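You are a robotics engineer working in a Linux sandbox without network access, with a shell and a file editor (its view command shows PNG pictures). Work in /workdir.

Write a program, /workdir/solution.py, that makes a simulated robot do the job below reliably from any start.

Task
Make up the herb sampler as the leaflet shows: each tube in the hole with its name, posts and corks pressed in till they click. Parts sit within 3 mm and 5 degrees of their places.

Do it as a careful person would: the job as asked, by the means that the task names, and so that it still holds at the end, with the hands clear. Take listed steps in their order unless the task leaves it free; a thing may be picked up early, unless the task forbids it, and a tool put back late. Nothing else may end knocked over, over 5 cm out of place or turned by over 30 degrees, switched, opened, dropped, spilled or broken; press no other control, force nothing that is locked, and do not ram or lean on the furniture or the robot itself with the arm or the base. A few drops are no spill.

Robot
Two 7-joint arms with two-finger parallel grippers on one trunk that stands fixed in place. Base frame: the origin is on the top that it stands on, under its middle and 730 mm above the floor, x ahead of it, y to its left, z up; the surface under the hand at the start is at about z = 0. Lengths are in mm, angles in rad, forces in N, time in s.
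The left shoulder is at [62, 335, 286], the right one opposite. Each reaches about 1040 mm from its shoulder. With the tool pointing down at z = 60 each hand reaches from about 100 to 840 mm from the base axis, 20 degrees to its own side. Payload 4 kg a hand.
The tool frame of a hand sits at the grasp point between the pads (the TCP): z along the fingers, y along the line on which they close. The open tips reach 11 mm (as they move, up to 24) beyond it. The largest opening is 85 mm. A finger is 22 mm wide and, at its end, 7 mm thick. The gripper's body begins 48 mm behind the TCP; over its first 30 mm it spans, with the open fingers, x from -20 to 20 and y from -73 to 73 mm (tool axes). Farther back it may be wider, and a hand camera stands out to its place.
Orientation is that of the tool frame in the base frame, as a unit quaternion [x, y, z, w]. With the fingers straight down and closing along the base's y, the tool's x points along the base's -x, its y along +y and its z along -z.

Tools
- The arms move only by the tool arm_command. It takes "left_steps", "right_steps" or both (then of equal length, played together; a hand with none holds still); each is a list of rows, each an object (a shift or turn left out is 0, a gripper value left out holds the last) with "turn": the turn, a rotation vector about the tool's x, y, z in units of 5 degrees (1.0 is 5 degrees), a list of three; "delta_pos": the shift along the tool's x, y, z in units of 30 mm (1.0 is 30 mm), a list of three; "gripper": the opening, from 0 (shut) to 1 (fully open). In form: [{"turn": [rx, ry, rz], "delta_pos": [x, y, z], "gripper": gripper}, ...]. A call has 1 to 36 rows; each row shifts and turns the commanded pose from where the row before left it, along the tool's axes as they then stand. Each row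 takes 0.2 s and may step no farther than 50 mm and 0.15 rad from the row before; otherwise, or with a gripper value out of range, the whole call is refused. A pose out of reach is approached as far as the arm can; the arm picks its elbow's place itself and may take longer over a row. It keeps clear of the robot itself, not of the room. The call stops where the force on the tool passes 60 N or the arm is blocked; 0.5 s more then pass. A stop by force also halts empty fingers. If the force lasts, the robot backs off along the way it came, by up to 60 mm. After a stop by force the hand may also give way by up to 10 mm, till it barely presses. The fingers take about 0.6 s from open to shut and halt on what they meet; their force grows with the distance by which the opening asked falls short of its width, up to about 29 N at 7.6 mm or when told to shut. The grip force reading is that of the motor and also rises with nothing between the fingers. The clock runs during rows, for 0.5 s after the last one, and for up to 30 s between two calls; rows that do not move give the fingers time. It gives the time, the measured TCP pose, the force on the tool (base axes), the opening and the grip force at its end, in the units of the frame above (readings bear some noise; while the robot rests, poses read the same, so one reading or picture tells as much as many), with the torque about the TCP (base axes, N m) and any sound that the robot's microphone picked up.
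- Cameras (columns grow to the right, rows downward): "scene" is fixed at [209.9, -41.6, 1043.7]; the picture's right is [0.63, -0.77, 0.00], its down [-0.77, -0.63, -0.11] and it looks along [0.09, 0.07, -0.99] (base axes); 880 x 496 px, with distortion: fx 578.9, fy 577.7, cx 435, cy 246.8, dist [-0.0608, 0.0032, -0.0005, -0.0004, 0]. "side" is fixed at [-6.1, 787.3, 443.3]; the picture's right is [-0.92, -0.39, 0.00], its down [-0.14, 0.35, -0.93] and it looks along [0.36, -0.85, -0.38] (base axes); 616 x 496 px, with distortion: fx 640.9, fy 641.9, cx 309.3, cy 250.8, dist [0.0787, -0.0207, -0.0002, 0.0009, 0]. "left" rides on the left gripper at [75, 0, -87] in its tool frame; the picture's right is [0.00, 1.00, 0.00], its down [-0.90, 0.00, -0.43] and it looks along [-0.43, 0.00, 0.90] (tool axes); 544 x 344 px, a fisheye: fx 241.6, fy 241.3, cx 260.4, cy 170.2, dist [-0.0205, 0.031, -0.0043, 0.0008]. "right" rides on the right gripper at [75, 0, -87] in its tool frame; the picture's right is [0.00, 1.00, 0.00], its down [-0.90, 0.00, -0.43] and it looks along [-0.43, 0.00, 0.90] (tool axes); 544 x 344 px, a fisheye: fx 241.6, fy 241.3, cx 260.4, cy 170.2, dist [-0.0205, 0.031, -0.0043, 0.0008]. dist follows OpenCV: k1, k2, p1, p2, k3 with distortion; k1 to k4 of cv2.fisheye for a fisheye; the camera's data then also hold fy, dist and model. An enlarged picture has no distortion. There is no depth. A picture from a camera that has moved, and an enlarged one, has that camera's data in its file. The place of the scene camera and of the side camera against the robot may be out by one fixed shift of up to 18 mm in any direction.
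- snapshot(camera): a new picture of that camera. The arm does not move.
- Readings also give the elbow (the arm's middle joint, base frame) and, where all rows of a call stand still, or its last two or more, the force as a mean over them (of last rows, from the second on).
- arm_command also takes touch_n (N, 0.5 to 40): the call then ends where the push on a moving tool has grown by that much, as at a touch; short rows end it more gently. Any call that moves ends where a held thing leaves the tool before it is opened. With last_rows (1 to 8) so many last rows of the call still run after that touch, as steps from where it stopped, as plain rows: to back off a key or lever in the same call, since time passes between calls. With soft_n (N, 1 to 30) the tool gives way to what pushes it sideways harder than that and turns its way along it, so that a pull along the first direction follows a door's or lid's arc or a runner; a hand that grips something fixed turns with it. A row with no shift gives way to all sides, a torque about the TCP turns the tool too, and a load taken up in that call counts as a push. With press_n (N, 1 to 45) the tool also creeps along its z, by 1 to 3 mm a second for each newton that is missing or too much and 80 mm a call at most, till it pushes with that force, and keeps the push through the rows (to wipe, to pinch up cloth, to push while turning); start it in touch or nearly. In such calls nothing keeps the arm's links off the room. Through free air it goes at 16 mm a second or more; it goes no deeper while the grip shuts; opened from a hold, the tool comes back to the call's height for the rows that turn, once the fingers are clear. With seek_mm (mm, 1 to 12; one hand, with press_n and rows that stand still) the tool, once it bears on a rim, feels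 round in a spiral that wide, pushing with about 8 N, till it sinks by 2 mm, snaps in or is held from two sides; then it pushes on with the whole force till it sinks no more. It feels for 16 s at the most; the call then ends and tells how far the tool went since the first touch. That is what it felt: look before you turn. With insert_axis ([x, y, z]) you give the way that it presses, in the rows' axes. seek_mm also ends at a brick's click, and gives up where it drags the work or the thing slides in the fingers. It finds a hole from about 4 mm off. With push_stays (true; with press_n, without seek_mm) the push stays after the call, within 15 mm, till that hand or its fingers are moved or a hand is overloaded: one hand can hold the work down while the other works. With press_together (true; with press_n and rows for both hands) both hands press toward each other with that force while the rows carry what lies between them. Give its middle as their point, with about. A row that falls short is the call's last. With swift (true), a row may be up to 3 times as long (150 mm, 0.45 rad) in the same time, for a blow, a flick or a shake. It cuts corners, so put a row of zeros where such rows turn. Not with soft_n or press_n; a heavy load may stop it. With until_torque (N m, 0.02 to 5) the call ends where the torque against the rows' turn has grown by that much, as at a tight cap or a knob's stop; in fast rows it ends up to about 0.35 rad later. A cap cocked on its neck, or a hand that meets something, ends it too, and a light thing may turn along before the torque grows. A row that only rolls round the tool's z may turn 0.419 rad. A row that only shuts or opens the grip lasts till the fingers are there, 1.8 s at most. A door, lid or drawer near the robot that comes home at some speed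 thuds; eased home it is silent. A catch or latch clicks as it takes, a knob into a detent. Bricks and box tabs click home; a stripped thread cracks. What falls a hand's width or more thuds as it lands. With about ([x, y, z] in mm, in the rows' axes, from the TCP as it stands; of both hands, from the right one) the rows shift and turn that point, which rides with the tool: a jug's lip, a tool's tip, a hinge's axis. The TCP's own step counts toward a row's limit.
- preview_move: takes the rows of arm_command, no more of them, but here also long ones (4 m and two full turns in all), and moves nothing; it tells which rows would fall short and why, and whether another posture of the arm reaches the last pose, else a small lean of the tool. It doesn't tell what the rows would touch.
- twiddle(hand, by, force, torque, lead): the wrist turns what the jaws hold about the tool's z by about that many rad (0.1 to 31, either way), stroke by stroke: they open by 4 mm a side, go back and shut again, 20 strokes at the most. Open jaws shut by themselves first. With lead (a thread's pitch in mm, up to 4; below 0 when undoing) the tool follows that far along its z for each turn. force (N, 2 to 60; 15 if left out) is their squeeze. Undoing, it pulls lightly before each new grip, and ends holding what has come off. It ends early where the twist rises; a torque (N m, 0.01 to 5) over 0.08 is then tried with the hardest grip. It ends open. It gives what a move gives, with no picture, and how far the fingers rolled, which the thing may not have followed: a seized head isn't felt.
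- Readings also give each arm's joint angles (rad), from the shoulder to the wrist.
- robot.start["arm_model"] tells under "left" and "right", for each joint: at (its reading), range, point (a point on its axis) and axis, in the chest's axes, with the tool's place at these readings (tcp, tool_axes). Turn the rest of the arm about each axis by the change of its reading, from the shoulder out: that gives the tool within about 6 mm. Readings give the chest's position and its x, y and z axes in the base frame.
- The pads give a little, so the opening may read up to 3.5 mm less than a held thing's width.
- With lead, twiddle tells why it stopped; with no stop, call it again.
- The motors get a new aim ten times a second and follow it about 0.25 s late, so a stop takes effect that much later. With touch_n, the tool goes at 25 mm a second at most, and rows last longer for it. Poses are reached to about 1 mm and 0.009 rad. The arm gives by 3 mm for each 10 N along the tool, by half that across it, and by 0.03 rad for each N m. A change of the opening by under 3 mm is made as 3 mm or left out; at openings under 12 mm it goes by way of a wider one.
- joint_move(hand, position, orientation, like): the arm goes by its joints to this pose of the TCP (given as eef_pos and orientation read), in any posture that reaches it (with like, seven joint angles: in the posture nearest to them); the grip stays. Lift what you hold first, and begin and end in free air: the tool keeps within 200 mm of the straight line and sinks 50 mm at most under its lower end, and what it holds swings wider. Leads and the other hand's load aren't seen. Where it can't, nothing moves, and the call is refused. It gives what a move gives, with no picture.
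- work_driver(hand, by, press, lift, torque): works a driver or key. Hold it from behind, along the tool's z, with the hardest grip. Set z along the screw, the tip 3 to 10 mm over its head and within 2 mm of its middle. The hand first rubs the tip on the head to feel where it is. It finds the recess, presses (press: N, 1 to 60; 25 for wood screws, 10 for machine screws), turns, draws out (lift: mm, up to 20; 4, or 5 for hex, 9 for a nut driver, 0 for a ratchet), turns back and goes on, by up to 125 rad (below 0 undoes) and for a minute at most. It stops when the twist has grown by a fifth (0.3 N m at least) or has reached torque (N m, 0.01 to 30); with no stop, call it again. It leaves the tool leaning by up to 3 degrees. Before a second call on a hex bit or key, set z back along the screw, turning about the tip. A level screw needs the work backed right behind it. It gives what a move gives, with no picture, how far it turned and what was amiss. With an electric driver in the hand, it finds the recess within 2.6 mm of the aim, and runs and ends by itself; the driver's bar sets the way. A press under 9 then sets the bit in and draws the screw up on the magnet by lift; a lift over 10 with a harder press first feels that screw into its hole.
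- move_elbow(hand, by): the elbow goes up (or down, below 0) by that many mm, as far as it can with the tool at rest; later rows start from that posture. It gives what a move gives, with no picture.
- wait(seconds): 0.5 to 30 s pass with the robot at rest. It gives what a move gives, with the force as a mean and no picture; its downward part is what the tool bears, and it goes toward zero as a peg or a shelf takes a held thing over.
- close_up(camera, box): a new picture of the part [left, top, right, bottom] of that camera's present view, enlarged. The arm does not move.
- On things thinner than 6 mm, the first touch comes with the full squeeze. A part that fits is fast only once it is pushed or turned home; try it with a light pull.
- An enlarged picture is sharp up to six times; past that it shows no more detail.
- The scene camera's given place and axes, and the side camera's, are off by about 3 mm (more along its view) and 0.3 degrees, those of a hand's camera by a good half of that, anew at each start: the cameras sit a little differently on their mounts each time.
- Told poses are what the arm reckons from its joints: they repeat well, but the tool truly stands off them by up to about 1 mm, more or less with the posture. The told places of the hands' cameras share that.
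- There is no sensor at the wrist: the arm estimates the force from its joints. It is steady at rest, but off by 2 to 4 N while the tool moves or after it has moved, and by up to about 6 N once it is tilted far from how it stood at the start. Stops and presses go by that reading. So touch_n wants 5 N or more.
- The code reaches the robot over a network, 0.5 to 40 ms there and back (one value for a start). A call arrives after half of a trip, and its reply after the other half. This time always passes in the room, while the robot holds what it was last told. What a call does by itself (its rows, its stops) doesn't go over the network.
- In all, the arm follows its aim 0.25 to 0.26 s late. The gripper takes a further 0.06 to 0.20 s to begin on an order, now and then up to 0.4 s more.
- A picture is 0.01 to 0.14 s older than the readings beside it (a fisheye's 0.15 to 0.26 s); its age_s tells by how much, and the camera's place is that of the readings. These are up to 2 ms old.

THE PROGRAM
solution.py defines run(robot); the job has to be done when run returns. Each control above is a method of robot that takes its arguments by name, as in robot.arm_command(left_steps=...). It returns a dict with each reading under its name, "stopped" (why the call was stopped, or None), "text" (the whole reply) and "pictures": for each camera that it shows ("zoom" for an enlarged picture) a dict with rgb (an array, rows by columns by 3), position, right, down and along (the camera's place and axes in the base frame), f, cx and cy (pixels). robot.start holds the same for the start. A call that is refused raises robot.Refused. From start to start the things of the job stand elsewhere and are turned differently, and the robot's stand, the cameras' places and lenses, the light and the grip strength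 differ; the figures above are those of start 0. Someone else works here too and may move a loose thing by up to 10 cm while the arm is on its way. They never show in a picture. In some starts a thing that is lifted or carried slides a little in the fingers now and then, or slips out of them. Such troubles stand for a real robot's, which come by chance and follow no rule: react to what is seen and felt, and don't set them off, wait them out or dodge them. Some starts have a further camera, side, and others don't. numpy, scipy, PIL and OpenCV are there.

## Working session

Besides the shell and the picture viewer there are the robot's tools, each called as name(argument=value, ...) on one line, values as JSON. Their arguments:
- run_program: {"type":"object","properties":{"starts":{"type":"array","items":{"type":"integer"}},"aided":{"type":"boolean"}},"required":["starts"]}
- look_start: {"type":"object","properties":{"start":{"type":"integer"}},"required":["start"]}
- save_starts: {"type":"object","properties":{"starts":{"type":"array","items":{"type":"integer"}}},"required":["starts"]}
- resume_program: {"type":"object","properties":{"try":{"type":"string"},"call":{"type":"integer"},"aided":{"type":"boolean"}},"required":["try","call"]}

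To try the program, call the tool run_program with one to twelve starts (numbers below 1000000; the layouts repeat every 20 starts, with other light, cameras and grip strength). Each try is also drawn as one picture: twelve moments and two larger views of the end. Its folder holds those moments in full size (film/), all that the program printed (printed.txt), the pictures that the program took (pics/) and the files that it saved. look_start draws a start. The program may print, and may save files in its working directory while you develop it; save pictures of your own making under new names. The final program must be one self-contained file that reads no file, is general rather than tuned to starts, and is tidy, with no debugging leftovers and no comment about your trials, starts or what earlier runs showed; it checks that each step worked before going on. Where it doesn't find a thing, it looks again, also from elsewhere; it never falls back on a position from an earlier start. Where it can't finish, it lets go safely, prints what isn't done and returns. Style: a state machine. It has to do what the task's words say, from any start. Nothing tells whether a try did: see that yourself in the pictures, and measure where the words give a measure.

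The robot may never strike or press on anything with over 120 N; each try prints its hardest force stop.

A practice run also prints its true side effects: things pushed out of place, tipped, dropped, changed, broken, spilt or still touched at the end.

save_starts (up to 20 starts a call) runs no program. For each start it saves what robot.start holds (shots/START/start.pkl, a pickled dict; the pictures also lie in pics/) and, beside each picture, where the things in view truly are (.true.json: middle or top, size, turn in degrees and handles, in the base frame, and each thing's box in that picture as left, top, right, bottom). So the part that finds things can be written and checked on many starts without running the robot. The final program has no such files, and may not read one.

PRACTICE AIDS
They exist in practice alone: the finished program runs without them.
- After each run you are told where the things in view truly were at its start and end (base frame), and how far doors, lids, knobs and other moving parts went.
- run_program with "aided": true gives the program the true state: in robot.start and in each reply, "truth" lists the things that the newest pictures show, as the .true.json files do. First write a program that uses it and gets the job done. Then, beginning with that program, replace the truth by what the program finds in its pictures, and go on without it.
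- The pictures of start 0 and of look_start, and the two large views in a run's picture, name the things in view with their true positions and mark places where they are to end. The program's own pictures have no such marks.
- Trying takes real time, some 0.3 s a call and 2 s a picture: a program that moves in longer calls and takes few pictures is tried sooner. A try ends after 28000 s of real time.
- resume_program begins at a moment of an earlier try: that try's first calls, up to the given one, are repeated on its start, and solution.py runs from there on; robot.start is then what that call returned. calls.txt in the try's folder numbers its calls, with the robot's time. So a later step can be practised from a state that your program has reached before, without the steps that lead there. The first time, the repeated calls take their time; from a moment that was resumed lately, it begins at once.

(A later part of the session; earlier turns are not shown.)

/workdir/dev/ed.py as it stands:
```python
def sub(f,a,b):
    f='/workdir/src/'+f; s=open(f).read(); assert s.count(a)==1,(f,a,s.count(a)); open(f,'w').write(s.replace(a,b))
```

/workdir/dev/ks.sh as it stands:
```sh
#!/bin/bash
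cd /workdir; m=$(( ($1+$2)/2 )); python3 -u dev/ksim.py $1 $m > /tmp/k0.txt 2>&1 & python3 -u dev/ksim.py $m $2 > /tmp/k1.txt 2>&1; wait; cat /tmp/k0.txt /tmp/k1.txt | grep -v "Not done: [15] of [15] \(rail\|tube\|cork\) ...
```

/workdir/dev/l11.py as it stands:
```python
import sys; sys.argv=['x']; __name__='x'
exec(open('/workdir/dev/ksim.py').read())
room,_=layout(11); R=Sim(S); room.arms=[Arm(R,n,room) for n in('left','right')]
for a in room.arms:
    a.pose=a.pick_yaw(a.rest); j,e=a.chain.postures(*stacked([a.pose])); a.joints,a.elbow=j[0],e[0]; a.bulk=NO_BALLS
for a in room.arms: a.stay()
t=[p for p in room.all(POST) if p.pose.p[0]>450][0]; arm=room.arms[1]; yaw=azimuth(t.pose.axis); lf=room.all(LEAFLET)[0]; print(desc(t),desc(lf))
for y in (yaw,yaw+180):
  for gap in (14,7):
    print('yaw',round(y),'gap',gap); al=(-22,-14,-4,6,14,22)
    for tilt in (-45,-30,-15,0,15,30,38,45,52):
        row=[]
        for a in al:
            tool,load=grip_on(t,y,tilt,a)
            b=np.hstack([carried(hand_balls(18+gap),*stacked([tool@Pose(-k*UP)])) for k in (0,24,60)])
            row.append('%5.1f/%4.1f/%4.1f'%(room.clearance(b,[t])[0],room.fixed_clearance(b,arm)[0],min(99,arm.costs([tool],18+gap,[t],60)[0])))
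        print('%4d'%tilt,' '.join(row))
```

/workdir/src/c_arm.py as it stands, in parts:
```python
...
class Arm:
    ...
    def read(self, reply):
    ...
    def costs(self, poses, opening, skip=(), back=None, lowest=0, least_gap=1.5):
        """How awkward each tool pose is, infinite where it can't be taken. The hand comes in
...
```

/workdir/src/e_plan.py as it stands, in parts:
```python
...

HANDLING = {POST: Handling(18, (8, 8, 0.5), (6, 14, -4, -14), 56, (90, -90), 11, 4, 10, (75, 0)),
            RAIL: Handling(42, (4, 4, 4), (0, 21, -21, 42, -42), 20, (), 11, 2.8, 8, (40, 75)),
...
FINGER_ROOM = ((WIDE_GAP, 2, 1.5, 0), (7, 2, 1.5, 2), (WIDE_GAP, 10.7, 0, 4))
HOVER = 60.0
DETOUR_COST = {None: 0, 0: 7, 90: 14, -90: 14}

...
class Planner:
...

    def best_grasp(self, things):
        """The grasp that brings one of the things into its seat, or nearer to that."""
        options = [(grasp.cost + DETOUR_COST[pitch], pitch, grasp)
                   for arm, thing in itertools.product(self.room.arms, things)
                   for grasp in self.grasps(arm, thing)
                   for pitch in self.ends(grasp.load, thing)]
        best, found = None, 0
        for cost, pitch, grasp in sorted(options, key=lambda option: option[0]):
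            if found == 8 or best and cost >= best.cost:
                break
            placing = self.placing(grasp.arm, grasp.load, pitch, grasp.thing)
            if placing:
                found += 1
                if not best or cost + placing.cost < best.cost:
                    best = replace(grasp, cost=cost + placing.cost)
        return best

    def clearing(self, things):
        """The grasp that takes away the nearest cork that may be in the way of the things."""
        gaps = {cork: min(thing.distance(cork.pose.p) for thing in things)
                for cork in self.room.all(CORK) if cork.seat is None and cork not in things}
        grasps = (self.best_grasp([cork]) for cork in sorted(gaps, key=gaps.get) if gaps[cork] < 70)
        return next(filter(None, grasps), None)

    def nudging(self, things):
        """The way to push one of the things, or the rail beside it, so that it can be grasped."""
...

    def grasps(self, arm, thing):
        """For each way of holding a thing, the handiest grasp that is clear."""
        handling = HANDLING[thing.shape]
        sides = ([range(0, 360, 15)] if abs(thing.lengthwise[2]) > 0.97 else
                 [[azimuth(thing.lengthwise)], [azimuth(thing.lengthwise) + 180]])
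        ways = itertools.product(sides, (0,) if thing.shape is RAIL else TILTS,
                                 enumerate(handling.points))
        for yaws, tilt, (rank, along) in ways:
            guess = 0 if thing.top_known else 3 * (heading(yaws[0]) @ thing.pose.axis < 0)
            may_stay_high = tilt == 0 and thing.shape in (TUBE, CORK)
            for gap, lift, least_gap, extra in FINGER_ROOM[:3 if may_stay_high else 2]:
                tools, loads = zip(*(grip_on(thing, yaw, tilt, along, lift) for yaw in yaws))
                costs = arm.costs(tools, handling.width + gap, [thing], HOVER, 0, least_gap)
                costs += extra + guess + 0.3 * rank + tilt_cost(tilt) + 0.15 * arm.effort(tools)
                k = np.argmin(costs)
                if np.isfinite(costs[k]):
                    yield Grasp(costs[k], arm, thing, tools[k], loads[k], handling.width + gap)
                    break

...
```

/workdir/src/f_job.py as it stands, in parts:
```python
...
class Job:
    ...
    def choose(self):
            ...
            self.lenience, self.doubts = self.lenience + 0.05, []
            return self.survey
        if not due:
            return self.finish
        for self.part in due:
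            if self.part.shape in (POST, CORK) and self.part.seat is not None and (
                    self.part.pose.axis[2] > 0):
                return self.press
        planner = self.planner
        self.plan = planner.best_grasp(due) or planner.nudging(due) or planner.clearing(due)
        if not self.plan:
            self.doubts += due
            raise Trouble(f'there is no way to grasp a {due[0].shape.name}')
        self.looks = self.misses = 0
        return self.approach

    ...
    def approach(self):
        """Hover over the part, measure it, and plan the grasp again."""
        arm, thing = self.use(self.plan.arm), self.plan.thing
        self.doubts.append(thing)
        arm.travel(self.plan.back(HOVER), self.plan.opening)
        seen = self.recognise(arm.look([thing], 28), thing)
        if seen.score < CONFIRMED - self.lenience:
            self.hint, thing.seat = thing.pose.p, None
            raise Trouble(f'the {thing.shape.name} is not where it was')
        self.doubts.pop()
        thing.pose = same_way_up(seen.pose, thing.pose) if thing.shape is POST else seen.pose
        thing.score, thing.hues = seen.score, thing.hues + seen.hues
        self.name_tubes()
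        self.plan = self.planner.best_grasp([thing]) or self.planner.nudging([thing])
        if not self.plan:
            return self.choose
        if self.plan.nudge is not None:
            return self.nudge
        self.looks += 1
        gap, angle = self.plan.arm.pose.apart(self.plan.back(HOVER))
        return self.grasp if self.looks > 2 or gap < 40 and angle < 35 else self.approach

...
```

```bash
cd /workdir; cat dev/ksim.py; python3 dev/l11.py
```

```text
# kinematic dry run of the planner: python3 dev/ksim.py first last [v]
import os; os.environ['OMP_NUM_THREADS']=os.environ['OPENBLAS_NUM_THREADS']='1'
exec(open('/workdir/dev/dv.py').read())
cv2.setNumThreads(1)
class Sim:
    class Refused(Exception): pass
    def __init__(s,S):
        s.start=S; s.ch={h:Chain(S['arm_model'][h],S['chest position']) for h in('left','right')}
        s.q={h:np.array(S[h+'_joint angles'],float) for h in s.ch}; s.w={h:85. for h in s.ch}; s.worst=(99,); s.job=None; s.n=0; s.jm=0; s.t=0
        s.start={**S,**s.reply()}
    def reply(s):
        r={'stopped':None,'text':''}
        for h,c in s.ch.items():
            P,A,T=c.forward(s.q[h]); r.update({h+'_eef_pos':T.p,h+'_orientation':Rotation.from_matrix(T.R).as_quat(),h+'_joint angles':s.q[h],h+'_elbow':P[3],h+'_gripper_width':s.w[h]})
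        return r
    def solve(s,h,q,pose,n=4):
        c=s.ch[h]; lo,hi=c.limits.T+[[.05],[-.05]]
        for _ in range(n):
            P,A,T=c.forward(q); J=np.c_[np.cross(A,T.p-P),A*300].T; g=np.r_[pose.p-T.p,300*rotation_vector(pose.R@T.R.T)]
            if norm(g)<.3: break
            d=J.T@np.linalg.solve(J@J.T+25*np.eye(6),g); out=(q+d<lo)|(q+d>hi)
            if out.any():
                d0=(np.clip(q+d,lo,hi)-q)*out; J2=J*~out; d=d0+J2.T@np.linalg.solve(J2@J2.T+25*np.eye(6),g-J@d0)
            q=np.clip(q+d*min(1,.4/max(abs(d).max(),1e-9)),lo,hi)
        return q,max(c.forward(q)[2].apart(pose)*np.array([1,2]))
    def note(s,h,q):
        room=s.job.room
        if room.board:
            arm=[a for a in room.arms if a.name==h][0]; P,A,T=s.ch[h].forward(q)
            b=s.ch[h].link_balls(P[3][None],*stacked([T])); b[...,3]=60
            g=min(room.fixed_clearance(b,arm)[0],room.clearance(b)[0])
            if g<s.worst[0]: s.worst=(round(g),h,T.p.round(),np.round(tool_angles(T.R)),P[3].round())
    def play(s,k,note):
        h='left' if 'left_steps' in k else 'right'; q=s.q[h]; pose=s.ch[h].forward(q)[2]; bad=False
        for r in k[h+'_steps']:
            if 'gripper' in r and note: s.w[h]=85*r['gripper']
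            pose=pose@Pose(30*np.array(r.get('delta_pos',[0,0,0])),rotation(np.radians(5)*np.array(r.get('turn',[0,0,0.]))))
            q,e=s.solve(h,q,pose); bad|=e>3
            if note: s.note(h,q); s.t+=.2
        return h,q,bad
    def arm_command(s,**k):
        h,q,bad=s.play(k,True); s.q[h]=q; s.n+=1; s.t+=.5; return s.reply()
    def preview_move(s,**k): return {'text':'would fall short' if s.play(k,False)[2] else ''}
    def wait(s,seconds): return s.reply()
    def move_elbow(s,hand,by):
        c,q=s.ch[hand],s.q[hand]; lo,hi=c.limits.T+[[.08],[-.08]]; pose=c.forward(q)[2]; z0=c.forward(q)[0][3][2]
        for _ in range(40):
            P,A,T=c.forward(q); n=np.linalg.svd(np.c_[np.cross(A,T.p-P),A*300].T)[2][-1]*.05
            z,q2=max(((c.forward(q+k*n)[0][3][2],q+k*n) for k in(1,-1)),key=lambda x:x[0])
            if z<P[3][2]+.3 or (q2<lo).any() and (q2-q)[q2<lo].min()<0 or (q2>hi).any() and (q2-q)[q2>hi].max()>0 or z>z0+by: break
            q=s.solve(hand,q2,pose)[0]; s.note(hand,q)
        s.q[hand]=q; s.t+=1; s.n+=1; return s.reply()
    def joint_move(s,hand,position,orientation,like):
        q,e=s.solve(hand,np.clip(like,*s.ch[hand].limits.T),Pose(position,Rotation.from_quat(orientation).as_matrix()),15)
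        if e>1: raise s.Refused('no way')
        s.q[hand]=q; s.jm+=1; s.t+=8; s.n+=1; return s.reply()
def layout(seed):
    rng=np.random.default_rng(seed); T={}
    for t in truth(seed%20): T[(t['name'],tuple(np.round(t['centre'],-1)))]=t
    things=[from_truth(t) for t in T.values()]
    room=Room(); room.board=[t for t in things if t.shape is BOARD][0]; room.base=[t for t in things if t.shape is BASE][0]
    room.things=[room.base]+[t for t in things if t.shape not in(BOARD,BASE)]+[Thing(shape,room.board.pose@Pose([*p,BOARD.top+shape.top])) for shape,ps in((CUP,CUP_PLACES),(RING,RING_PLACES)) for p in ps]
    for i,t in enumerate(room.all(TUBE)): t.herb=i
    for t in room.all(POST): t.top_known=False
    if seed>=20:
        for t in room.all(POST)+room.all(CORK):
            for _ in range(200):
                p=t.pose.p+np.r_[rng.uniform(-70,70,2),0]; pitch=90 if t.shape is POST else rng.choice([0,0,0,0,90,180])
                p[2]=t.shape.height(pitch)+10*(room.inside(p)>0); n=t.at(Pose(p,leaning(rng.uniform(0,360),pitch)))
                if room.clearance(n.balls()[None],[t])[0]>14 and abs(room.inside(p))>18 and p[0]>200: t.pose=n.pose; break
    return room,rng
class Dry(Job):
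    def set_up(s):
        r=s.lay; s.park_both(); s.room.board,s.room.base,s.room.things=r.board,r.base,r.things
        for arm in s.room.arms:
            s.use(arm)
            for yaw in (0, np.copysign(90, arm.rest[1]), 180): arm.travel(Pose(r.base.pose.p + [30, 0, 160], tool_axes(yaw)), FULL_OPENING)
        return s.choose
    def survey(s): s.park_both(); return s.choose
    def name_tubes(s): pass
    def nudge(s):
        t=s.plan.thing; print('  nudge',t.shape.name,t.pose.p.round(),s.plan.tool.p.round(),s.plan.nudge.round()); t.pose=t.pose.moved(s.plan.nudge-6*unit(s.plan.nudge)); return Job.nudge(s)
    def recognise(s,v,t): return replace(t,score=1)
    def measure_load(s): pass
    def aim(s): return s.placing.target
    def check_seat(s,*a): pass
    def set_down(s): s.aside+=1; return Job.set_down(s)
    def heard_click(s): c,s.click=s.click,False; return c
    def press(s): s.click=s.part.top_known or s.rng.random()<.5; return Job.press(s)
    def grasp(s):
        if V: print('  grasp %.1f'%s.plan.cost,s.plan.arm.name,s.plan.thing.shape.name,s.plan.tool.p.round(),np.round(tool_angles(s.plan.tool.R)))
        s.robot.width=HANDLING[s.plan.thing.shape].width; s.costs.append(s.plan.cost); a=s.plan.arm; s.mir+=abs(a.posture_at(a.pose)-a.joints).max()>1.8; return Job.grasp(s)
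Arm.look=lambda s,*a:None
def _push(s,goal,force): s.feel(goal,force,4); return 0
Arm.push=_push
def _grip(s,o): s.command([{'gripper':(o or s.robot.width)/85}]) if o or True else 0
Arm.grip=_grip
def rack_seen(view,room,*a,**k): return replace(room.base,score=1)
find_rack=rack_seen
_ic,_gl,_cf,_fo=Arm.is_clear,Arm.glide,Arm.can_follow,Arm.follow
WHY=[]
def is_clear(self,across,goal,opening):
    r=_ic(self,across,goal,opening)
    if V and not r:
        up, down = plumb_line(self.pose, across[0]), plumb_line(across[-1], goal)
        places, axes = stacked(up + across + down); joints, elbows = self.chain.postures(places, axes); room=self.chain.leeway(joints)
        roll=np.unwrap(np.r_[self.joints[6], joints[:, 6]]); lean=joints[:, 1] * self.chain.signs[1]
        L=self.chain.link_balls(elbows, places,axes); H=carried(hand_balls(opening), places, axes)
        w='room' if room[len(up):].min()<.03 else 'roll' if abs(roll[1+len(up):]).max()>3 else 'lean' if lean.min() < min(lean[len(up)], lean[-1], 0) - 0.25 else 'Lth' if self.room.clearance(L).min()<0 else 'Lfix' if self.room.fixed_clearance(L,self).min()<0 else 'Hth' if self.room.clearance(H).min()<0 else 'Hfix' if self.room.fixed_clearance(H,self).min()<0 else '14'
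        WHY.append('%d%s'%(across[0].p[2],w))
    return r
def can_follow(s,p): r=_cf(s,p); WHY.append('%dCF%d'%(p[0].p[2],r)); return r
def follow(s,*a): r=_fo(s,*a); WHY.append('F%d'%r); return r
def glide(s,g,o):
    WHY.clear(); p=s.pose; q=s.joints; r=_gl(s,g,o)
    if V and not r: print('   glide',s.name,p.p.round(),np.round(tool_angles(p.R)),q.round(1),'->',g.p.round(),np.round(tool_angles(g.R)),s.chain.postures(*stacked([g]))[0][0].round(1),' '.join(WHY))
    return r
Arm.is_clear,Arm.glide,Arm.can_follow,Arm.follow=is_clear,glide,can_follow,follow
V=len(sys.argv)>3; MOST_TROUBLES=8; MOST_ROUNDS=70
S=pickle.load(open('/workdir/shots/1/start.pkl','rb'))
for seed in (range(int(sys.argv[1]),int(sys.argv[2])) if __name__=='__main__' else ()):
    R=Sim(S); J=R.job=Dry(R); J.lay,J.rng=layout(seed); J.click=False; J.aside=0; J.mir=0; J.costs=[]; t0=time.time()
    J.run(); print('==',seed,'troubles',J.troubles,'mir',J.mir,'aside',J.aside,'jm',R.jm,'t %.0f'%R.t,'cpu %.0f'%(time.time()-t0),'maxcost %.0f'%max(J.costs+[0]),'worst',*R.worst,flush=True)
post [ 472. -268.    9.] tilt 90.0 az 70.0 sc 0.00 leaflet [559. -60. 133.] tilt 62.0 az 90.0 sc 0.00
yaw 70 gap 14
 -45   8.5/-7.4/99.0   6.7/-5.5/99.0   0.6/-2.8/99.0  -3.4/-0.2/99.0  -4.2/ 1.8/99.0  -4.3/ 2.5/99.0
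 -30  14.5/-7.4/99.0   6.7/-6.3/99.0  -1.2/-2.9/99.0  -4.2/-0.1/99.0  -4.2/ 2.2/99.0  -4.1/ 2.6/99.0
 -15  14.0/-7.7/99.0   6.1/-7.0/99.0  -3.1/-3.6/99.0  -4.3/-0.2/99.0  -3.9/ 1.7/99.0  -7.7/ 2.3/99.0
   0  14.3/-8.2/99.0   6.4/-7.5/99.0  -3.1/-4.1/99.0  -7.4/-0.7/99.0 -10.1/ 0.4/99.0 -12.9/ 1.5/99.0
  15   4.6/-5.5/99.0  -1.5/-5.0/99.0  -9.8/-3.3/99.0 -13.3/-1.0/99.0 -15.7/ 1.7/99.0 -13.9/ 2.3/99.0
  30 -11.2/-5.6/99.0 -14.6/-3.1/99.0 -16.7/-1.9/99.0 -16.3/ 1.4/99.0 -16.0/ 2.6/99.0 -17.6/ 2.6/99.0
  38 -17.8/-6.0/99.0 -15.8/-3.3/99.0 -17.2/-1.6/99.0 -15.2/ 1.4/99.0 -17.7/ 2.7/99.0 -15.9/ 2.7/99.0
  45 -16.9/-6.4/99.0 -16.7/-3.7/99.0 -13.7/-1.1/99.0 -14.0/ 1.6/99.0 -16.4/ 2.6/99.0 -18.8/ 2.6/99.0
  52 -14.1/-6.8/99.0 -16.5/-4.1/99.0 -19.5/-0.7/99.0 -22.6/ 1.4/99.0 -25.0/ 2.5/99.0 -27.4/ 2.5/99.0
yaw 70 gap 7
 -45   8.5/-4.9/99.0   6.7/-3.2/99.0   3.2/-0.3/99.0  -1.8/ 1.5/99.0  -4.2/ 2.2/99.0  -4.4/ 2.2/99.0
 -30  14.6/-5.7/99.0   7.3/-3.0/99.0   1.5/-0.4/99.0  -2.5/ 1.8/99.0  -4.3/ 2.2/99.0  -4.0/ 2.2/99.0
 -15  13.9/-6.4/99.0   6.2/-3.7/99.0  -0.5/-0.4/99.0  -4.0/ 1.3/99.0  -4.5/ 1.8/99.0  -5.1/ 1.8/99.0
   0  13.9/-7.0/99.0   6.0/-4.2/99.0  -2.5/-0.8/99.0  -4.9/-0.0/99.0  -9.0/ 1.3/99.0 -11.6/ 1.3/99.0
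  15   4.6/-4.5/99.0  -1.5/-3.8/99.0  -8.7/-1.2/99.0 -11.9/ 1.8/99.0 -14.4/ 1.8/99.0 -15.2/ 1.8/99.0
  30 -11.2/-3.6/99.0 -13.7/-2.2/99.0 -16.7/ 1.2/99.0 -16.3/ 2.2/99.0 -16.0/ 2.2/99.0 -17.6/ 2.2/99.0
  38 -17.8/-2.9/99.0 -15.8/-2.0/99.0 -17.2/ 1.1/99.0 -15.2/ 2.2/99.0 -17.7/ 2.2/99.0 -15.9/ 2.2/99.0
  45 -16.9/-3.3/99.0 -16.7/-1.5/99.0 -14.0/ 1.2/99.0 -14.0/ 2.2/99.0 -16.4/ 2.2/99.0 -18.8/ 2.2/99.0
  52 -14.1/-3.7/99.0 -16.5/-1.0/99.0 -19.5/ 1.0/99.0 -22.6/ 2.2/99.0 -25.0/ 2.2/99.0 -27.4/ 2.2/99.0
yaw 250 gap 14
 -45 -32.6/ 2.6/99.0 -33.0/ 2.6/99.0 -33.8/ 0.9/99.0 -34.0/-1.3/99.0 -31.6/-3.7/99.0 -29.2/-6.4/99.0
 -30 -24.0/ 2.6/99.0 -21.6/ 2.6/99.0 -18.6/ 0.8/99.0 -16.1/-2.6/99.0 -14.6/-3.1/99.0 -11.2/-5.6/99.0
 -15 -13.9/ 2.3/99.0 -15.7/ 1.7/99.0 -12.7/-1.7/99.0  -8.3/-3.3/99.0  -1.5/-5.0/99.0   4.6/-5.5/99.0
   0 -12.9/ 1.5/99.0 -10.1/ 0.4/99.0  -6.0/-1.4/99.0  -1.2/-4.8/99.0   6.4/-7.5/99.0  14.3/-8.2/99.0
  15  -7.7/ 2.3/99.0  -3.9/ 1.7/99.0  -3.7/-0.8/99.0  -1.7/-4.3/99.0   6.1/-7.0/99.0  14.0/-7.7/99.0
  30  -4.1/ 2.6/99.0  -4.2/ 2.2/99.0  -3.6/-0.7/99.0  -0.3/-3.6/99.0   6.7/-6.3/99.0  14.5/-7.4/99.0
  38  -4.4/ 2.7/99.0  -3.6/ 2.1/99.0  -3.0/-0.8/99.0   0.6/-3.2/99.0   7.4/-5.9/99.0  15.0/-7.3/99.0
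  45  -4.3/ 2.5/99.0  -4.2/ 1.8/99.0  -2.8/-0.9/99.0   1.5/-2.8/99.0   8.0/-5.5/99.0  13.9/-7.4/99.0
  52  -4.3/ 2.0/99.0  -4.1/ 1.3/99.0  -2.7/-0.7/99.0   2.3/-3.5/99.0   8.8/-5.1/99.0   8.5/-7.5/99.0
yaw 250 gap 7
 -45 -32.6/ 2.2/99.0 -33.0/ 2.2/99.0 -33.8/ 2.2/99.0 -34.0/ 0.6/99.0 -31.6/-1.5/99.0 -29.2/-3.3/99.0
 -30 -24.0/ 2.2/99.0 -21.6/ 2.2/99.0 -18.6/ 2.2/99.0 -16.1/ 0.5/99.0 -13.7/-2.2/99.0 -11.2/-3.6/99.0
 -15 -15.2/ 1.8/99.0 -14.4/ 1.8/99.0 -11.3/ 1.6/99.0  -7.4/-1.9/99.0  -1.5/-3.8/99.0   4.6/-4.5/99.0
   0 -11.6/ 1.3/99.0  -9.0/ 1.3/99.0  -4.1/-0.2/99.0  -1.5/-1.5/99.0   6.0/-4.2/99.0  13.9/-7.0/99.0
  15  -5.1/ 1.8/99.0  -4.5/ 1.8/99.0  -3.4/ 1.2/99.0   0.1/-0.9/99.0   6.2/-3.7/99.0  13.9/-6.4/99.0
  30  -4.0/ 2.2/99.0  -4.3/ 2.2/99.0  -1.9/ 1.8/99.0   2.1/-1.0/99.0   7.3/-3.0/99.0  14.6/-5.7/99.0
  38  -3.8/ 2.2/99.0  -4.3/ 2.2/99.0  -1.1/ 1.7/99.0   3.0/-1.0/99.0   8.1/-2.6/99.0  15.2/-5.3/99.0
  45  -4.4/ 2.2/99.0  -4.2/ 2.2/99.0  -0.5/ 1.4/99.0   3.8/-0.9/99.0   8.8/-3.2/99.0  14.5/-4.9/99.0
  52  -4.4/ 2.2/99.0  -4.4/ 2.1/99.0  -1.4/ 1.0/99.0   4.6/-0.7/99.0   9.6/-3.5/99.0   9.1/-4.4/99.0
```

```bash
cd /workdir; cat src/b_vision.py; cat dev/debug.py; cat dev/inject.py; cat dev/ed.py
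```

```text
# ---------------------------------------------------------------- seeing

COLOUR_AXES = np.array([[0.3, 0.5, 0.2], [2.4, -2.4, 0.0], [0.9, 0.9, -1.8]], np.float32)
LINEAR_LIGHT = (np.arange(256, dtype=np.float32) / 255) ** np.float32(2.2)
FAINT_EDGE = 0.13
STRIP = 96      # rows of cells that are worked on at a time, to save memory
NO_BALLS = np.zeros((0, 4))


def sample(image, pixels):
    pixels = pixels.astype(np.float32)
    return cv2.remap(image, pixels[..., 0], pixels[..., 1], cv2.INTER_LINEAR)


def edge_tensor(rgb, blur):
    """The products xx, xy, yy of the colour gradient, and what they come to at a faint edge."""
    image = cv2.GaussianBlur(cv2.transform(cv2.LUT(rgb, LINEAR_LIGHT), COLOUR_AXES), (0, 0), blur)
    gx, gy = (cv2.Sobel(image, cv2.CV_32F, *order, scale=2.5 * blur / 8)
              for order in ((1, 0), (0, 1)))
    faint = FAINT_EDGE * (image[..., 0] + 0.012)
    return np.dstack([(gx * gx).sum(2), (gx * gy).sum(2), (gy * gy).sum(2), faint * faint])


def edge_across(tensor, nx, ny):
    """The contrast across a direction, and from 0 to 1 how surely an edge runs square to it."""
    xx, xy, yy, faint = np.moveaxis(tensor, -1, 0)
    across = np.maximum(nx * nx * xx + 2 * nx * ny * xy + ny * ny * yy, 0)
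    share = across / (xx + yy + 1e-12)
    return np.sqrt(across), across / (across + faint + 1e-12) * share * share * share


class View:
    """A picture and its camera. fix corrects the camera's told pose; blockers are balls
    (x, y, z, radius) that hide what lies behind them."""

    def __init__(self, picture, fix=Pose(), blockers=NO_BALLS):
        self.picture, self.blockers = picture, blockers
        self.rgb = np.ascontiguousarray(picture['rgb'], np.uint8)
        axes = np.array([picture[name] for name in ('right', 'down', 'along')], float).T
        self.pose = fix @ Pose(picture['position'], axes)
        self.size = np.array(self.rgb.shape[1::-1])
        self.tensor = None

    def project(self, points):
        data = self.picture
        x, y, z = np.moveaxis(self.pose.local(points), -1, 0)
        if data.get('model') == 'fisheye':
            off_axis = np.hypot(x, y) + 1e-9
            angle = np.arctan2(off_axis, z)
            gain = angle * np.polyval(np.r_[data['dist'][::-1], 1], angle ** 2) / off_axis
        else:
            gain = 1 / np.maximum(z, 1)
            if data.get('dist') is not None:
                gain = gain * np.polyval([*data['dist'][1::-1], 1], (x * x + y * y) * gain ** 2)
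        return np.stack([x * gain * data['f'] + data['cx'],
                         y * gain * data.get('fy', data['f']) + data['cy']], -1)

    def pixel(self, point):
        """How many mm a pixel spans at a point."""
        return norm(point - self.pose.p) / self.picture['f']

    def holds(self, pixels):
        u, v = np.moveaxis(pixels, -1, 0)
        return (u > 3) & (v > 3) & (u < self.size[0] - 4) & (v < self.size[1] - 4)

    def covers(self, points):
        return self.holds(self.project(points))

    def shows(self, points, blockers=NO_BALLS):
        balls = np.vstack([self.blockers, blockers])
        rays, centres = points - self.pose.p, balls[:, :3] - self.pose.p
        along = unit(rays) @ centres.T
        depth = balls[:, 3] ** 2 - (centres ** 2).sum(1) + along ** 2
        hidden = (depth > 0) & (along > 0) & (along < norm(rays)[:, None])
        return self.covers(points) & ~hidden.any(1)

    def colours(self, points):
        return sample(self.rgb, self.project(points)[None])[0].astype(float)

    def edges_near(self, points, tangents, reach):
        """For each outline point its normal in the picture, and the offsets (in pixels) and
        strengths of the edges that cross that normal."""
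        if self.tensor is None:
            self.tensor = edge_tensor(self.rgb, 1.1)
        pixels = self.project(points)
        normals = unit(self.project(points + 0.1 * tangents) - pixels)[:, ::-1] * [1, -1]
        offsets = np.arange(-np.ceil(reach) - 2, np.ceil(reach) + 3)
        strip = sample(self.tensor, pixels[:, None] + offsets[:, None] * normals[:, None])
        contrast, sure = edge_across(strip, normals[:, :1], normals[:, 1:])
        before, here, after = contrast[:, :-2], contrast[:, 1:-1], contrast[:, 2:]
        peak = (here > before) & (here >= after)
        shift = 0.5 * (after - before) / np.maximum(2 * here - before - after, 1e-12)
        return normals, offsets[1:-1] + peak * shift, peak * sure[:, 1:-1]


def enlarged(robot, camera, lens, points, margin):
    """A close-up of the part of a camera's present view, lens, that holds the points."""
    points = np.reshape(points, (-1, 3))
    pixels = np.clip(lens.project(points), 0, lens.size)
    border = max(margin / lens.pixel(points.mean(0)), 4)
    low = np.maximum(pixels.min(0) - border, 0)
    high = np.minimum(pixels.max(0) + border, lens.size)
    return robot.close_up(camera=camera, box=[int(v) for v in (*low, *high)])['pictures']['zoom']


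def search(view, templates, low, high, cell, least, count):
    """Slide things that stand at x = y = 0 over an area of the table and return the best hits."""
    eye, level = view.pose.p, np.mean([t.pose.p[2] for t in templates])
    outlines = [t.outline(eye - [*(low + high) / 2, 0], 4 * cell)[0] for t in templates]
    relief = max(np.abs(points[:, 2] - level).max() for points in outlines)
    if eye[2] - level < relief + 20:
        return []
    slant = norm(np.maximum(abs(low - eye[:2]), abs(high - eye[:2]))) / (eye[2] - level)
    radius = max(norm(points[:, :2]).max() for points in outlines)
    rim = int((radius + relief * min(2.4 * slant, 5)) / cell) + 4
    cells = np.ceil((high - low) / cell).astype(int)
    maps = edge_maps(view, low - rim * cell, cells + 2 * rim, cell, level)
    window = int(max(24 / cell, 2 * (eye[2] - level) / relief))
    best, which = np.zeros(cells, np.float32), np.zeros(cells, int)
    for xs, ys in itertools.product(*(np.array_split(np.arange(n), -(-n // window))
                                      for n in cells)):
        anchor = np.r_[low + cell * np.array([xs.mean(), ys.mean()]), 0]
        area = np.s_[xs[0]:xs[-1] + 1, ys[0]:ys[-1] + 1]
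        for number, template in enumerate(templates):
            if template.is_end_on(eye - anchor):
                continue
            spots, bins, weights = flat_outline(template, eye - anchor, level, 3 * cell)
            corners = np.clip(np.round(spots / cell).astype(int), -rim, rim) + rim + [xs[0], ys[0]]
            total = np.zeros((len(xs), len(ys)), np.float32)
            for (i, j), k, weight in zip(corners, bins, weights / weights.sum()):
                cv2.scaleAdd(maps[k, i:i + len(xs), j:j + len(ys)], weight, total, total)
            which[area][total > best[area]] = number
            best[area] = np.maximum(best[area], total)
    peaks = np.argwhere((best >= cv2.dilate(best, np.ones((9, 9)))) & (best > least))
    hits = []
    for i, j in sorted(peaks, key=lambda peak: -best[tuple(peak)])[:count]:
        template = templates[which[i, j]]
        hits.append(template.at(template.pose.moved(np.r_[low + cell * np.array([i, j]), 0])))
    return hits


def edge_maps(view, low, cells, cell, level):
    """The picture laid onto a level plane: how sure an edge is in each of eight directions."""
    fine = int(np.clip(round(cell / view.pixel(np.r_[low + cells * cell / 2, level])), 2, 4))
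    maps = np.zeros((8, *cells), np.float32)
    for first in range(0, cells[0], STRIP):
        count = min(STRIP, cells[0] - first)
        xs = low[0] + cell * np.arange(first - 6, first + count + 6)
        plane = np.dstack(np.broadcast_arrays(xs[:, None], low[1] + cell * np.arange(cells[1]),
                                              level))
        pixels = cv2.resize(view.project(plane).astype(np.float32), None, fx=fine, fy=fine)
        inside = cv2.erode(view.holds(pixels).astype(np.uint8), np.ones((7, 7)))
        tensor = edge_tensor(sample(view.rgb, pixels), 1.0) * inside[..., None]
        for k, angle in enumerate(np.arange(8, dtype=np.float32) * np.float32(np.pi / 8)):
            sure = edge_across(tensor, np.cos(angle), -np.sin(angle))[1]
            sure = cv2.resize(cv2.dilate(sure, np.ones((3, 3))), plane.shape[1::-1],
                              interpolation=cv2.INTER_AREA)
            maps[k, first:first + count] = cv2.GaussianBlur(sure, (0, 0), 0.6)[6:-6]
    return maps


def flat_outline(thing, eye, level, step):
    """A thing's outline as the eye throws it onto a level plane, with each piece's direction."""
    points, tangents, weights = thing.outline(eye, step)
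    spots, ahead = ((eye + (p - eye) * (eye[2] - level) / (eye[2] - p[:, 2:]))[:, :2]
                    for p in (points, points + 0.1 * tangents))
    bins = np.round(np.arctan2(*(ahead - spots).T[::-1]) / (np.pi / 8)).astype(int) % 8
    return spots, bins, weights


def freedoms(shifts=(), turns=()):
    """The ways in which a thing may be off, as rows of shift and turn of the likely size."""
    return np.array([np.r_[v, 0, 0, 0] for v in shifts] +
                    [np.r_[0, 0, 0, np.radians(v)] for v in turns])


def fit(views, thing, ways, reach, blockers=NO_BALLS):
    """Move a thing along the given ways, by about reach at most, till its outline lies on the
    pictures' edges. Returns it with the share of its outline that matched as its score."""
    finest = max(0.12, 0.8 * min(view.pixel(thing.pose.p) for view in views))
    step = np.clip(thing.shape.size / 40, 0.8, 3.0)
    amounts, fitted = np.zeros(len(ways)), thing
    widths = np.geomspace(max(reach / 5, 2 * finest), finest, 4)
    for width in widths:
        wide = width == widths[0]
        parts = [edge_evidence(view, fitted, ways, step, 1.3 * reach if wide else 4 * width, width,
                               blockers) for view in views]
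        parts = [part for part in parts if part]
        if not parts:
            return replace(thing, score=0.0)
        change = best_guess(parts, len(ways)) if wide else np.zeros(len(ways))
        for _ in range(5):
            matrix, pull = np.eye(len(ways)), -amounts
            for slopes, offsets, strengths, weights in parts:
                near = strengths * np.exp(-0.5 * (offsets - (slopes @ change)[:, None]) ** 2)
                share = near * (0.3 * weights / (near.sum(1) + 0.1))[:, None]
                matrix = matrix + slopes.T @ (slopes * share.sum(1)[:, None])
                pull = pull + slopes.T @ (share * offsets).sum(1)
            change = np.linalg.solve(matrix, pull)
        amounts = amounts + change
        fitted = thing.at(thing.pose.moved(*np.split(amounts @ ways, 2)))
    matched = sum(weights @ (strengths * np.exp(-(offsets - (slopes @ change)[:, None]) ** 2 / 8))
                  .max(1) for slopes, offsets, strengths, weights in parts)
    fitted.score = matched / (sum(part[3].sum() for part in parts) + 8)
    return fitted


def edge_evidence(view, thing, ways, step, reach, width, blockers):
    """How each outline point moves with each way, and the edges near it, in units of width."""
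    points, tangents, weights = thing.outline(view.pose.p, step)
    seen = view.shows(points, blockers)
    if seen.sum() < 12:
        return None
    points, pixel = points[seen], view.pixel(thing.pose.p)
    normals, offsets, strengths = view.edges_near(points, tangents[seen], reach / pixel)
    motions = ways[:, None, :3] + np.cross(ways[:, None, 3:], points - thing.pose.p)
    slopes = ((view.project(points + 0.01 * motions) - view.project(points)) * normals).sum(2) * 100
    scale = min(pixel / width, 1.25)
    return slopes.T * scale, offsets * scale, strengths, weights[seen]


def best_guess(parts, size):
    """Of many guesses at how far a thing is off, the one that puts most outline on edges."""
    spread = np.linspace(0, 1.3, 1500)[:, None]
    guesses = spread * np.random.default_rng(0).normal(size=(len(spread), size))
    merit = -0.002 * (guesses ** 2).sum(1) * sum(part[3].sum() for part in parts)
    for slopes, offsets, strengths, weights in parts:
        span = int(2 * np.abs(offsets).max()) + 4
        grid = np.arange(-span, span + 1) / 2
        table = (strengths[:, None] * np.exp(-0.5 * (offsets[:, None] - grid[:, None]) ** 2)).max(2)
        index = np.clip(np.round(2 * guesses @ slopes.T).astype(int) + span, 0, 2 * span)
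        merit += table[np.arange(len(table)), index] @ weights
    return guesses[np.argmax(merit)]


def mount_error(tools, sightings):
    """How a hand camera sits off its told place, in the tool's axes, from where the base seemed
    to be at several tool poses."""
    ends = np.outer(POST_HOLES, (1, 0, 0)) + BASE.top * UP
    first = Pose([*sightings[0].p[:2], BOARD_TOP + BASE.top],
                 leaning(azimuth(sightings[0].R[:, 0])))

    def error(x):
        return Pose(x[:3], rotation(x[3:6]))

    def misfit(x):
        base = first.moved([x[6], x[7], 0], x[8] * UP).world(ends)
        gaps = [(tool @ error(x) @ tool.inverse() @ seen).world(ends) - base
                for tool, seen in zip(tools, sightings)]
        return np.r_[np.ravel(gaps) / 0.25, x[:3] / 4, x[3:6] / 0.004]

    return error(least_squares(misfit, np.zeros(9)).x)


# ======== development only
import time as _time, traceback as _tb, pickle as _pk
import builtins as _b
def print(*a):
    with open('log.txt','a') as f: _b.print(*a,file=f)
    if a and isinstance(a[0],str) and not a[0].startswith((' ','END')) and not a[0][0].isdigit(): _b.print(_N[0],' '.join(map(str,a))[:90])
np.set_printoptions(precision=2,suppress=True,linewidth=200)
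def _d(t):
    if t is None: return 'None'
    a=t.pose.axis; return '%s %s tilt %.1f az %.0f sc %.2f'%(t.shape.name,t.pose.p.round(1),np.degrees(np.arccos(np.clip(a[2],-1,1))),azimuth(a if isinstance(t.shape,Turned) else t.pose.R[:,0]),t.score)
def _p(p): return '%s (%.0f,%.0f)'%(p.p.round(1),*tool_angles(p.R))
_N=[0]; _T=[0.]; _K=[0]
class _Spy:
    def __init__(s,r): s._r=r; s.start=r.start; s.Refused=r.Refused
    def __getattr__(s,n):
        f=getattr(s._r,n)
        def g(**k):
            _N[0]+=1
            try: r=f(**k)
            except s._r.Refused as e: print('      refused',n,str(e)[:150]); raise
            _T[0]=r.get('t',_T[0])
            if n in('joint_move',): print('      ',n)
            if r.get('stopped') and 'as much as was asked' not in r['stopped']: print('      STOP',r['stopped'][:200])
            for l in r.get('text','').splitlines():
                if n not in('preview_move','snapshot','close_up') and not l.startswith(('t:','stopped','left_','right_','chest','left joints','right joints','hardest press','stops so far')) and not(n=='move_elbow' and 'out of reach' in l) and not l.startswith(('zzz',)): print('      ',l[:90])
            if 'left_elbow' in r:
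                with open('arms.txt','a') as fh: _b.print(_N[0],n,len(k.get('left_steps',k.get('right_steps',[]))),*[x for h in('left','right') for q in('_eef_pos','_orientation','_elbow','_joint angles') for x in r[h+q]],file=fh)
            if 'touch_n' in k: print('       F',r['left_ft_force' if 'left_steps' in k else 'right_ft_force'])
            return r
        return g
def _shot(view,things,tag):
    im=np.ascontiguousarray(view.rgb[:,:,::-1]).copy()
    for t in things:
        P,T,w=t.outline(view.pose.p,max(1.5,t.shape.size/30)); ok=view.shows(P)
        for u in view.project(P[ok]): cv2.circle(im,(int(u[0]*16),int(u[1]*16)),14,(255,0,0),-1,cv2.LINE_AA,4)
    _K[0]+=1; cv2.putText(im,'%d %s %s'%(_N[0],tag,' '.join('%.2f'%t.score for t in things[:3])),(4,18),0,.6,(0,255,0),2)
    cv2.imwrite('v%03d_%s.jpg'%(_K[0],tag),im)
def _ser(t): return t and dict(shape=t.shape.name,p=t.pose.p,R=t.pose.R,score=t.score,hues=t.hues,herb=t.herb,top_known=t.top_known,seat=t.seat,done=t.done)
def _dump(job,view,tag,**k):
    pal={n:(p.wood,p.labels) for n,p in job.palettes.items()}
    pic=dict(view.picture); pic['rgb']=cv2.imencode('.png',view.rgb)[1]
    _pk.dump(dict(picture=pic,pose=(view.pose.p,view.pose.R),blockers=view.blockers,things=[_ser(t) for t in job.room.things],board=_ser(job.room.board),pal=pal,arm=job.arm.name,tool=(job.arm.pose.p,job.arm.pose.R),call=_N[0],**k),open('d%03d_%s.pkl'%(_K[0],tag),'wb'))
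def _wrap(cls,name,after=None,before=None):
    f=getattr(cls,name)
    def g(self,*a,**k):
        if before: before(self,*a,**k)
        try: r=f(self,*a,**k)
        except Exception as e:
            if not isinstance(e,Trouble) and 'Refused' not in type(e).__name__: print(' '+_tb.format_exc()); print('BUG',repr(e)[:80])
            raise
        if after: after(self,r,*a,**k)
        return r
    g.__name__=name; setattr(cls,name,g)
for _n in 'set_up survey calibrate choose search approach nudge grasp straighten carry set_down insert press inspect recover finish'.split():
    if hasattr(Job,_n): _wrap(Job,_n,before=lambda s,n=_n:print('%d t%.0f c%.0f %s'%(_N[0],_T[0],_time.process_time(),n.upper())))
_V=[None]
_wrap(Arm,'look',after=lambda s,r,*a,**k:_V.__setitem__(0,r))
_wrap(Job,'take_stock',after=lambda s,r,v,*a:([print('   ',_d(t),np.sqrt(t.hues).round() if t.shape is TUBE else '') for t in s.room.things if t.shape in SEATS and t.seat is None],_shot(v,[t for t in s.room.things],'stock'),_dump(s,v,'stock',args=a)))
_wrap(Job,'calibrate',after=lambda s,r:print('    fix',[a.mount_error.p for a in s.room.arms],_d(s.room.base),_d(s.room.board)))
_wrap(Planner,'best_grasp',after=lambda s,r,*a:print('    plan',r and '%.1f %s %s open %.0f %s herb %s'%(r.cost,r.arm.name,_p(r.tool),r.opening,_d(r.thing),r.thing.herb)))
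_wrap(Planner,'best_placing',after=lambda s,r,a,*_:print('    placing',r and '%.1f seat %s %s'%(r.cost,r.seat,_p(r.target@a.load.pose.inverse()))))
_wrap(Job,'recognise',after=lambda s,r,v,t:(print('    seen',_d(r),'moved',(r.pose.p-t.pose.p).round(1),np.sqrt(r.hues).round() if r.shape is TUBE else ''),_shot(v,[r],'seen'),_dump(s,v,'seen',index=s.room.things.index(t),result=_ser(r))))
_L=[None]
_wrap(Job,'measure_load',before=lambda s:_L.__setitem__(0,s.arm.load),after=lambda s,r:(print('    load w%.1f'%s.arm.opening,(s.arm.load.pose.p-_L[0].pose.p).round(2),np.degrees(rotation_vector(s.arm.load.pose.R@_L[0].pose.R.T)).round(1),'sc %.2f'%s.arm.load.score,'KEPT' if s.arm.load is _L[0] else ''),_shot(_V[0],[s.held()],'load'),_dump(s,_V[0],'load',before=_ser(_L[0]),result=_ser(s.arm.load))))
_rs=rack_seen
def rack_seen(view,room,reach,others=(),change=Pose()):
    r=_rs(view,room,reach,others,change)
    if others: print('    rack',(r.pose.p-room.base.pose.p).round(2),'%.2f deg sc %.2f'%(r.pose.apart(room.base.pose)[1],r.score)); _shot(view,[r],'rack')
    return r
_fit=fit; _F=[None]
def fit(*a,**k): _F[0]=_fit(*a,**k); return _F[0]
_wrap(Job,'tube_mouth',after=lambda s,r,n:(print('    mouth',(r-s.room.seat(TUBE,n).world(TUBE.top*UP)).round(2),'sc %.2f'%_F[0].score),_shot(_V[0],[_F[0]],'mouth'),_dump(s,_V[0],'mouth',result=_ser(_F[0]),held=_ser(s.held()))))
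_B=[None]
_wrap(Arm,'feel',before=lambda s,g,*a:_B.__setitem__(0,s.pose.p-g.p),after=lambda s,r,g,f,st:print('    feel %dN from %s to %s %s'%(f,_B[0].round(2),(s.pose.p-g.p).round(2),'TOUCH' if r else '')))
def _seat(s,r,sh,n):
    if not _F[0]: return
    t=next((t for t in s.room.all(sh) if t.seat==n),None)
    print('    seat',n,sh.name,t and ('%.2f'%t.score,t.done,t.herb,(t.pose.p-s.room.seat(sh,n).p).round(1))); _shot(_V[0],[t or _F[0]],'seat'); _dump(s,_V[0],'seat',result=_ser(t),shape=sh.name,number=n)
_wrap(Job,'check_seat',before=lambda s,*a:_F.__setitem__(0,None),after=_seat)
MOST_TROUBLES=7
def run(robot):
    try: Job(_Spy(robot)).run()
    except Exception as e: print(' '+_tb.format_exc()); print('CRASH',repr(e)[:100])
    print('END calls',_N[0],'t',_T[0])
_wrap(Planner,'nudging',after=lambda s,r,*a:print('    dragplan',r and '%.1f %s %s %s by %s'%(r.cost,r.arm.name,_p(r.tool),_d(r.thing),r.nudge)))

# ---- fault injection
_RNG=[None]; _TODO={}; _ARM=[None]
_carry=Job.carry
def carry(s):
    if _RNG[0] is None:
        _RNG[0]=np.random.default_rng(int(s.robot.start['pictures']['scene']['rgb'].sum()))
        _TODO.update({sh:int(_RNG[0].integers(0,n)) for sh,n in INJECT})
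    sh=s.arm.load.shape
    if sh in _TODO:
        _TODO[sh]-=1
        if _TODO[sh]==-1: _ARM[0]=_RNG[0].uniform(.05,1)
    return _carry(s)
Job.carry=carry
_follow=Arm.follow
def follow(s,path,opening=None):
    if _ARM[0] is not None and s.load and len(path)>2:
        k=max(1,int(_ARM[0]*len(path))); _ARM[0]=None
        rows=s.rows(in_steps([s.pose]+path))[:36]; k=max(0,min(k,len(rows))-4); rows[k]['gripper']=(s.opening+12)/85; lost,s.load=s.load,None
        s.command(rows[:k+5]); print('INJECT drop',lost.shape.name,(s.pose@lost.pose).p.round()); s.grip(0)
        raise Dropped(lost.at(s.pose@lost.pose))
    return _follow(s,path,opening)
Arm.follow=follow
MOST_TROUBLES=14
def sub(f,a,b):
    f='/workdir/src/'+f; s=open(f).read(); assert s.count(a)==1,(f,a,s.count(a)); open(f,'w').write(s.replace(a,b))
```

```bash
cd /workdir; python3 - <<'E'
exec(open('dev/ed.py').read())
sub('e_plan.py','''    def best_grasp(self, things):
        """The grasp that brings one of the things into its seat, or nearer to that."""
        options = [(grasp.cost + DETOUR_COST[pitch], pitch, grasp)
                   for arm, thing in itertools.product(self.room.arms, things)
                   for grasp in self.grasps(arm, thing)
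''','''    def next_step(self, things):
        """What to do about the things: grasp one, make room for that, or as a last resort
        let the fingers brush their neighbours."""
        return (self.best_grasp(things) or self.nudging(things) or self.clearing(things) or
                self.best_grasp(things, BRUSHING))

    def best_grasp(self, things, leniency=0.0):
        """The grasp that brings one of the things into its seat, or nearer to that."""
        options = [(grasp.cost + DETOUR_COST[pitch], pitch, grasp)
                   for arm, thing in itertools.product(self.room.arms, things)
                   for grasp in self.grasps(arm, thing, leniency)
''')
sub('e_plan.py','''    def grasps(self, arm, thing):''','''    def grasps(self, arm, thing, leniency):''')
sub('e_plan.py','''                costs = arm.costs(tools, handling.width + gap, [thing], HOVER, 0, least_gap)
''','''                costs = arm.costs(tools, handling.width + gap, [thing], HOVER,
                                  least_gap=least_gap - leniency)
''')
sub('e_plan.py','''HOVER = 60.0
''','''BRUSHING = 4.5      # how much less of a gap will do where there is no other way
HOVER = 60.0
''')
sub('e_plan.py','''(6, 14, -4, -14), 56, (90, -90), 11, 4, 10, (75, 0)),''','''(6, 14, -4, -14, 1), 56, (90, -90), 11, 4, 10,
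                           (75, 0)),''')
sub('f_job.py','''        planner = self.planner
        self.plan = planner.best_grasp(due) or planner.nudging(due) or planner.clearing(due)
''','''        self.plan = self.planner.next_step(due)
''')
sub('f_job.py','''        self.plan = self.planner.best_grasp([thing]) or self.planner.nudging([thing])
        if not self.plan:
''','''        self.plan = self.planner.next_step([thing])
        if not self.plan or self.plan.thing is not thing:
''')
E
sed -i 's/leniency/slack/g' src/e_plan.py; awk 'length>100' src/*.py; dev/build.sh; python3 dev/ksim.py 11 12 v; python3 dev/ksim.py 13 14 v | head -12
```

```text
2150 solution.py
  grasp 10.4 left post [ 293. -323.   36.] [66. 52.]
  grasp 28.7 right cork [ 461. -170.   34.] [-17.   0.]
  grasp 12.2 right post [ 468. -278.   28.] [-110.   38.]
  grasp 0.3 right rail [416.  19.  34.] [-81.   0.]
  grasp 0.3 left tube [332. 138. 117.] [-225.  -15.]
  grasp 0.5 left tube [333. 198. 117.] [-210.  -15.]
  grasp 1.6 left tube [262. 138. 117.] [-225.  -15.]
  grasp 1.4 left tube [263. 198. 126.] [-210.  -15.]
  grasp 1.7 left tube [263. 259. 126.] [-195.  -15.]
  grasp 0.5 right cork [ 383. -318.   45.] [-180.  -15.]
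  grasp 0.4 right cork [ 382. -389.   45.] [-165.  -15.]
  grasp 0.8 right cork [ 322. -395.   45.] [-195.  -15.]
  grasp 2.4 right cork [ 271. -255.   45.] [-210.  -15.]
  grasp 9.8 left cork [ 368. -107.   37.] [-120.  -45.]
  grasp 0.6 right cork [ 364. -121.   45.] [-195.  -15.]
== 11 troubles 0 mir 0 aside 2 jm 1 t 435 cpu 29 maxcost 29 worst 40 left [380. 460. 260.] [60. -0.] [118. 347. 702.]
  grasp 21.2 right post [ 265. -323.   28.] [-181.  -15.]
  grasp 2.6 right post [ 480. -314.   28.] [90. 38.]
  grasp 20.2 left post [283. -21.  69.] [30. 38.]
  grasp 2.6 left post [409. 385.  37.] [-240.  -45.]
  nudge post [ 386. -132.   19.] [ 429. -166.   45.] [-25.  26.   0.]
  grasp 5.6 right post [ 369. -115.   38.] [-46.  38.]
  grasp 21.4 left post [274. 192.  67.] [-255.  -45.]
  grasp 2.6 left post [500. 404.  28.] [-90.  38.]
  grasp 1.7 left rail [404. 167.  34.] [-98.   0.]
  grasp 0.4 left tube [333. 351. 117.] [-165.  -15.]
  grasp 0.5 left tube [333. 289. 117.] [-195.  -15.]
  grasp 1.3 left tube [263. 411. 117.] [-165.  -15.]
```

```bash
cd /workdir; python3 - <<'E'
exec(open('dev/ed.py').read())
sub('e_plan.py','''        """What to do about the things: grasp one, make room for that, or as a last resort
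        let the fingers brush their neighbours."""
        return (self.best_grasp(things) or self.nudging(things) or self.clearing(things) or
                self.best_grasp(things, BRUSHING))
''','''        """What to do about the things: grasp one, push it clear, grasp it with the fingers
        brushing its neighbours, or take a neighbour away."""
        return (self.best_grasp(things) or self.nudging(things) or
                self.best_grasp(things, BRUSHING) or self.clearing(things))
''')
E
dev/build.sh; dev/ks.sh 0 20
```

```text
2150 solution.py
== 0 troubles 0 mir 0 aside 3 jm 1 t 484 cpu 38 maxcost 21 worst 40 left [380. 460. 260.] [60. -0.] [118. 347.
== 1 troubles 0 mir 0 aside 3 jm 2 t 538 cpu 49 maxcost 23 worst 12 left [ 397. -163.  330.] [-164.   38.] [12
== 2 troubles 0 mir 0 aside 5 jm 1 t 508 cpu 43 maxcost 21 worst 40 left [380. 460. 260.] [60. -0.] [118. 347.
== 3 troubles 0 mir 0 aside 2 jm 1 t 416 cpu 29 maxcost 18 worst 39 left [439.  50.  79.] [60. 45.] [384. 319.
== 4 troubles 0 mir 0 aside 2 jm 1 t 507 cpu 41 maxcost 21 worst 40 left [380. 460. 260.] [60. -0.] [118. 347.
== 5 troubles 0 mir 0 aside 5 jm 1 t 542 cpu 48 maxcost 23 worst 33 right [417.  58.  36.] [-60.  52.] [ 429. 
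== 6 troubles 0 mir 0 aside 3 jm 1 t 481 cpu 31 maxcost 21 worst 34 left [327. -45. 102.] [30. 52.] [369. 187.
== 7 troubles 0 mir 0 aside 3 jm 1 t 507 cpu 40 maxcost 21 worst 34 left [288. 153.  72.] [-195.  -52.] [384. 
== 8 troubles 0 mir 0 aside 4 jm 2 t 604 cpu 49 maxcost 28 worst 40 left [367. 423. 300.] [54.  0.] [ 80. 338.
== 9 troubles 0 mir 0 aside 3 jm 1 t 492 cpu 33 maxcost 23 worst 40 left [380. 460. 260.] [60. -0.] [118. 347.
== 10 troubles 0 mir 0 aside 3 jm 1 t 497 cpu 37 maxcost 22 worst 29 left [ 360. -194.   73.] [41. 52.] [365. 
== 11 troubles 0 mir 0 aside 2 jm 1 t 430 cpu 29 maxcost 25 worst 40 left [380. 460. 260.] [60. -0.] [118. 347
== 12 troubles 0 mir 0 aside 3 jm 1 t 491 cpu 37 maxcost 24 worst 34 right [ 439. -140.   79.] [-240.  -45.] [
  nudge post [ 386. -132.   19.] [ 429. -166.   45.] [-25.  26.   0.]
== 13 troubles 0 mir 0 aside 4 jm 1 t 556 cpu 51 maxcost 21 worst 33 left [430. 348.  79.] [-240.  -45.] [373.
== 14 troubles 0 mir 0 aside 1 jm 1 t 415 cpu 29 maxcost 21 worst 40 left [380. 460. 260.] [60. -0.] [118. 347
== 15 troubles 0 mir 0 aside 2 jm 1 t 500 cpu 41 maxcost 21 worst 33 left [334. -11. 102.] [15. 52.] [385. 185
== 16 troubles 0 mir 0 aside 6 jm 1 t 586 cpu 47 maxcost 28 worst 35 right [365. 121.  36.] [-60.  52.] [ 406.
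== 17 troubles 0 mir 0 aside 2 jm 1 t 514 cpu 33 maxcost 21 worst 23 right [ 349. -137.   63.] [ 3. 38.] [ 358
== 18 troubles 0 mir 0 aside 1 jm 1 t 431 cpu 31 maxcost 20 worst 40 left [380. 460. 260.] [60. -0.] [118. 347
== 19 troubles 0 mir 0 aside 2 jm 1 t 478 cpu 31 maxcost 21 worst 33 left [288. 153.  62.] [-195.  -52.] [349.
```

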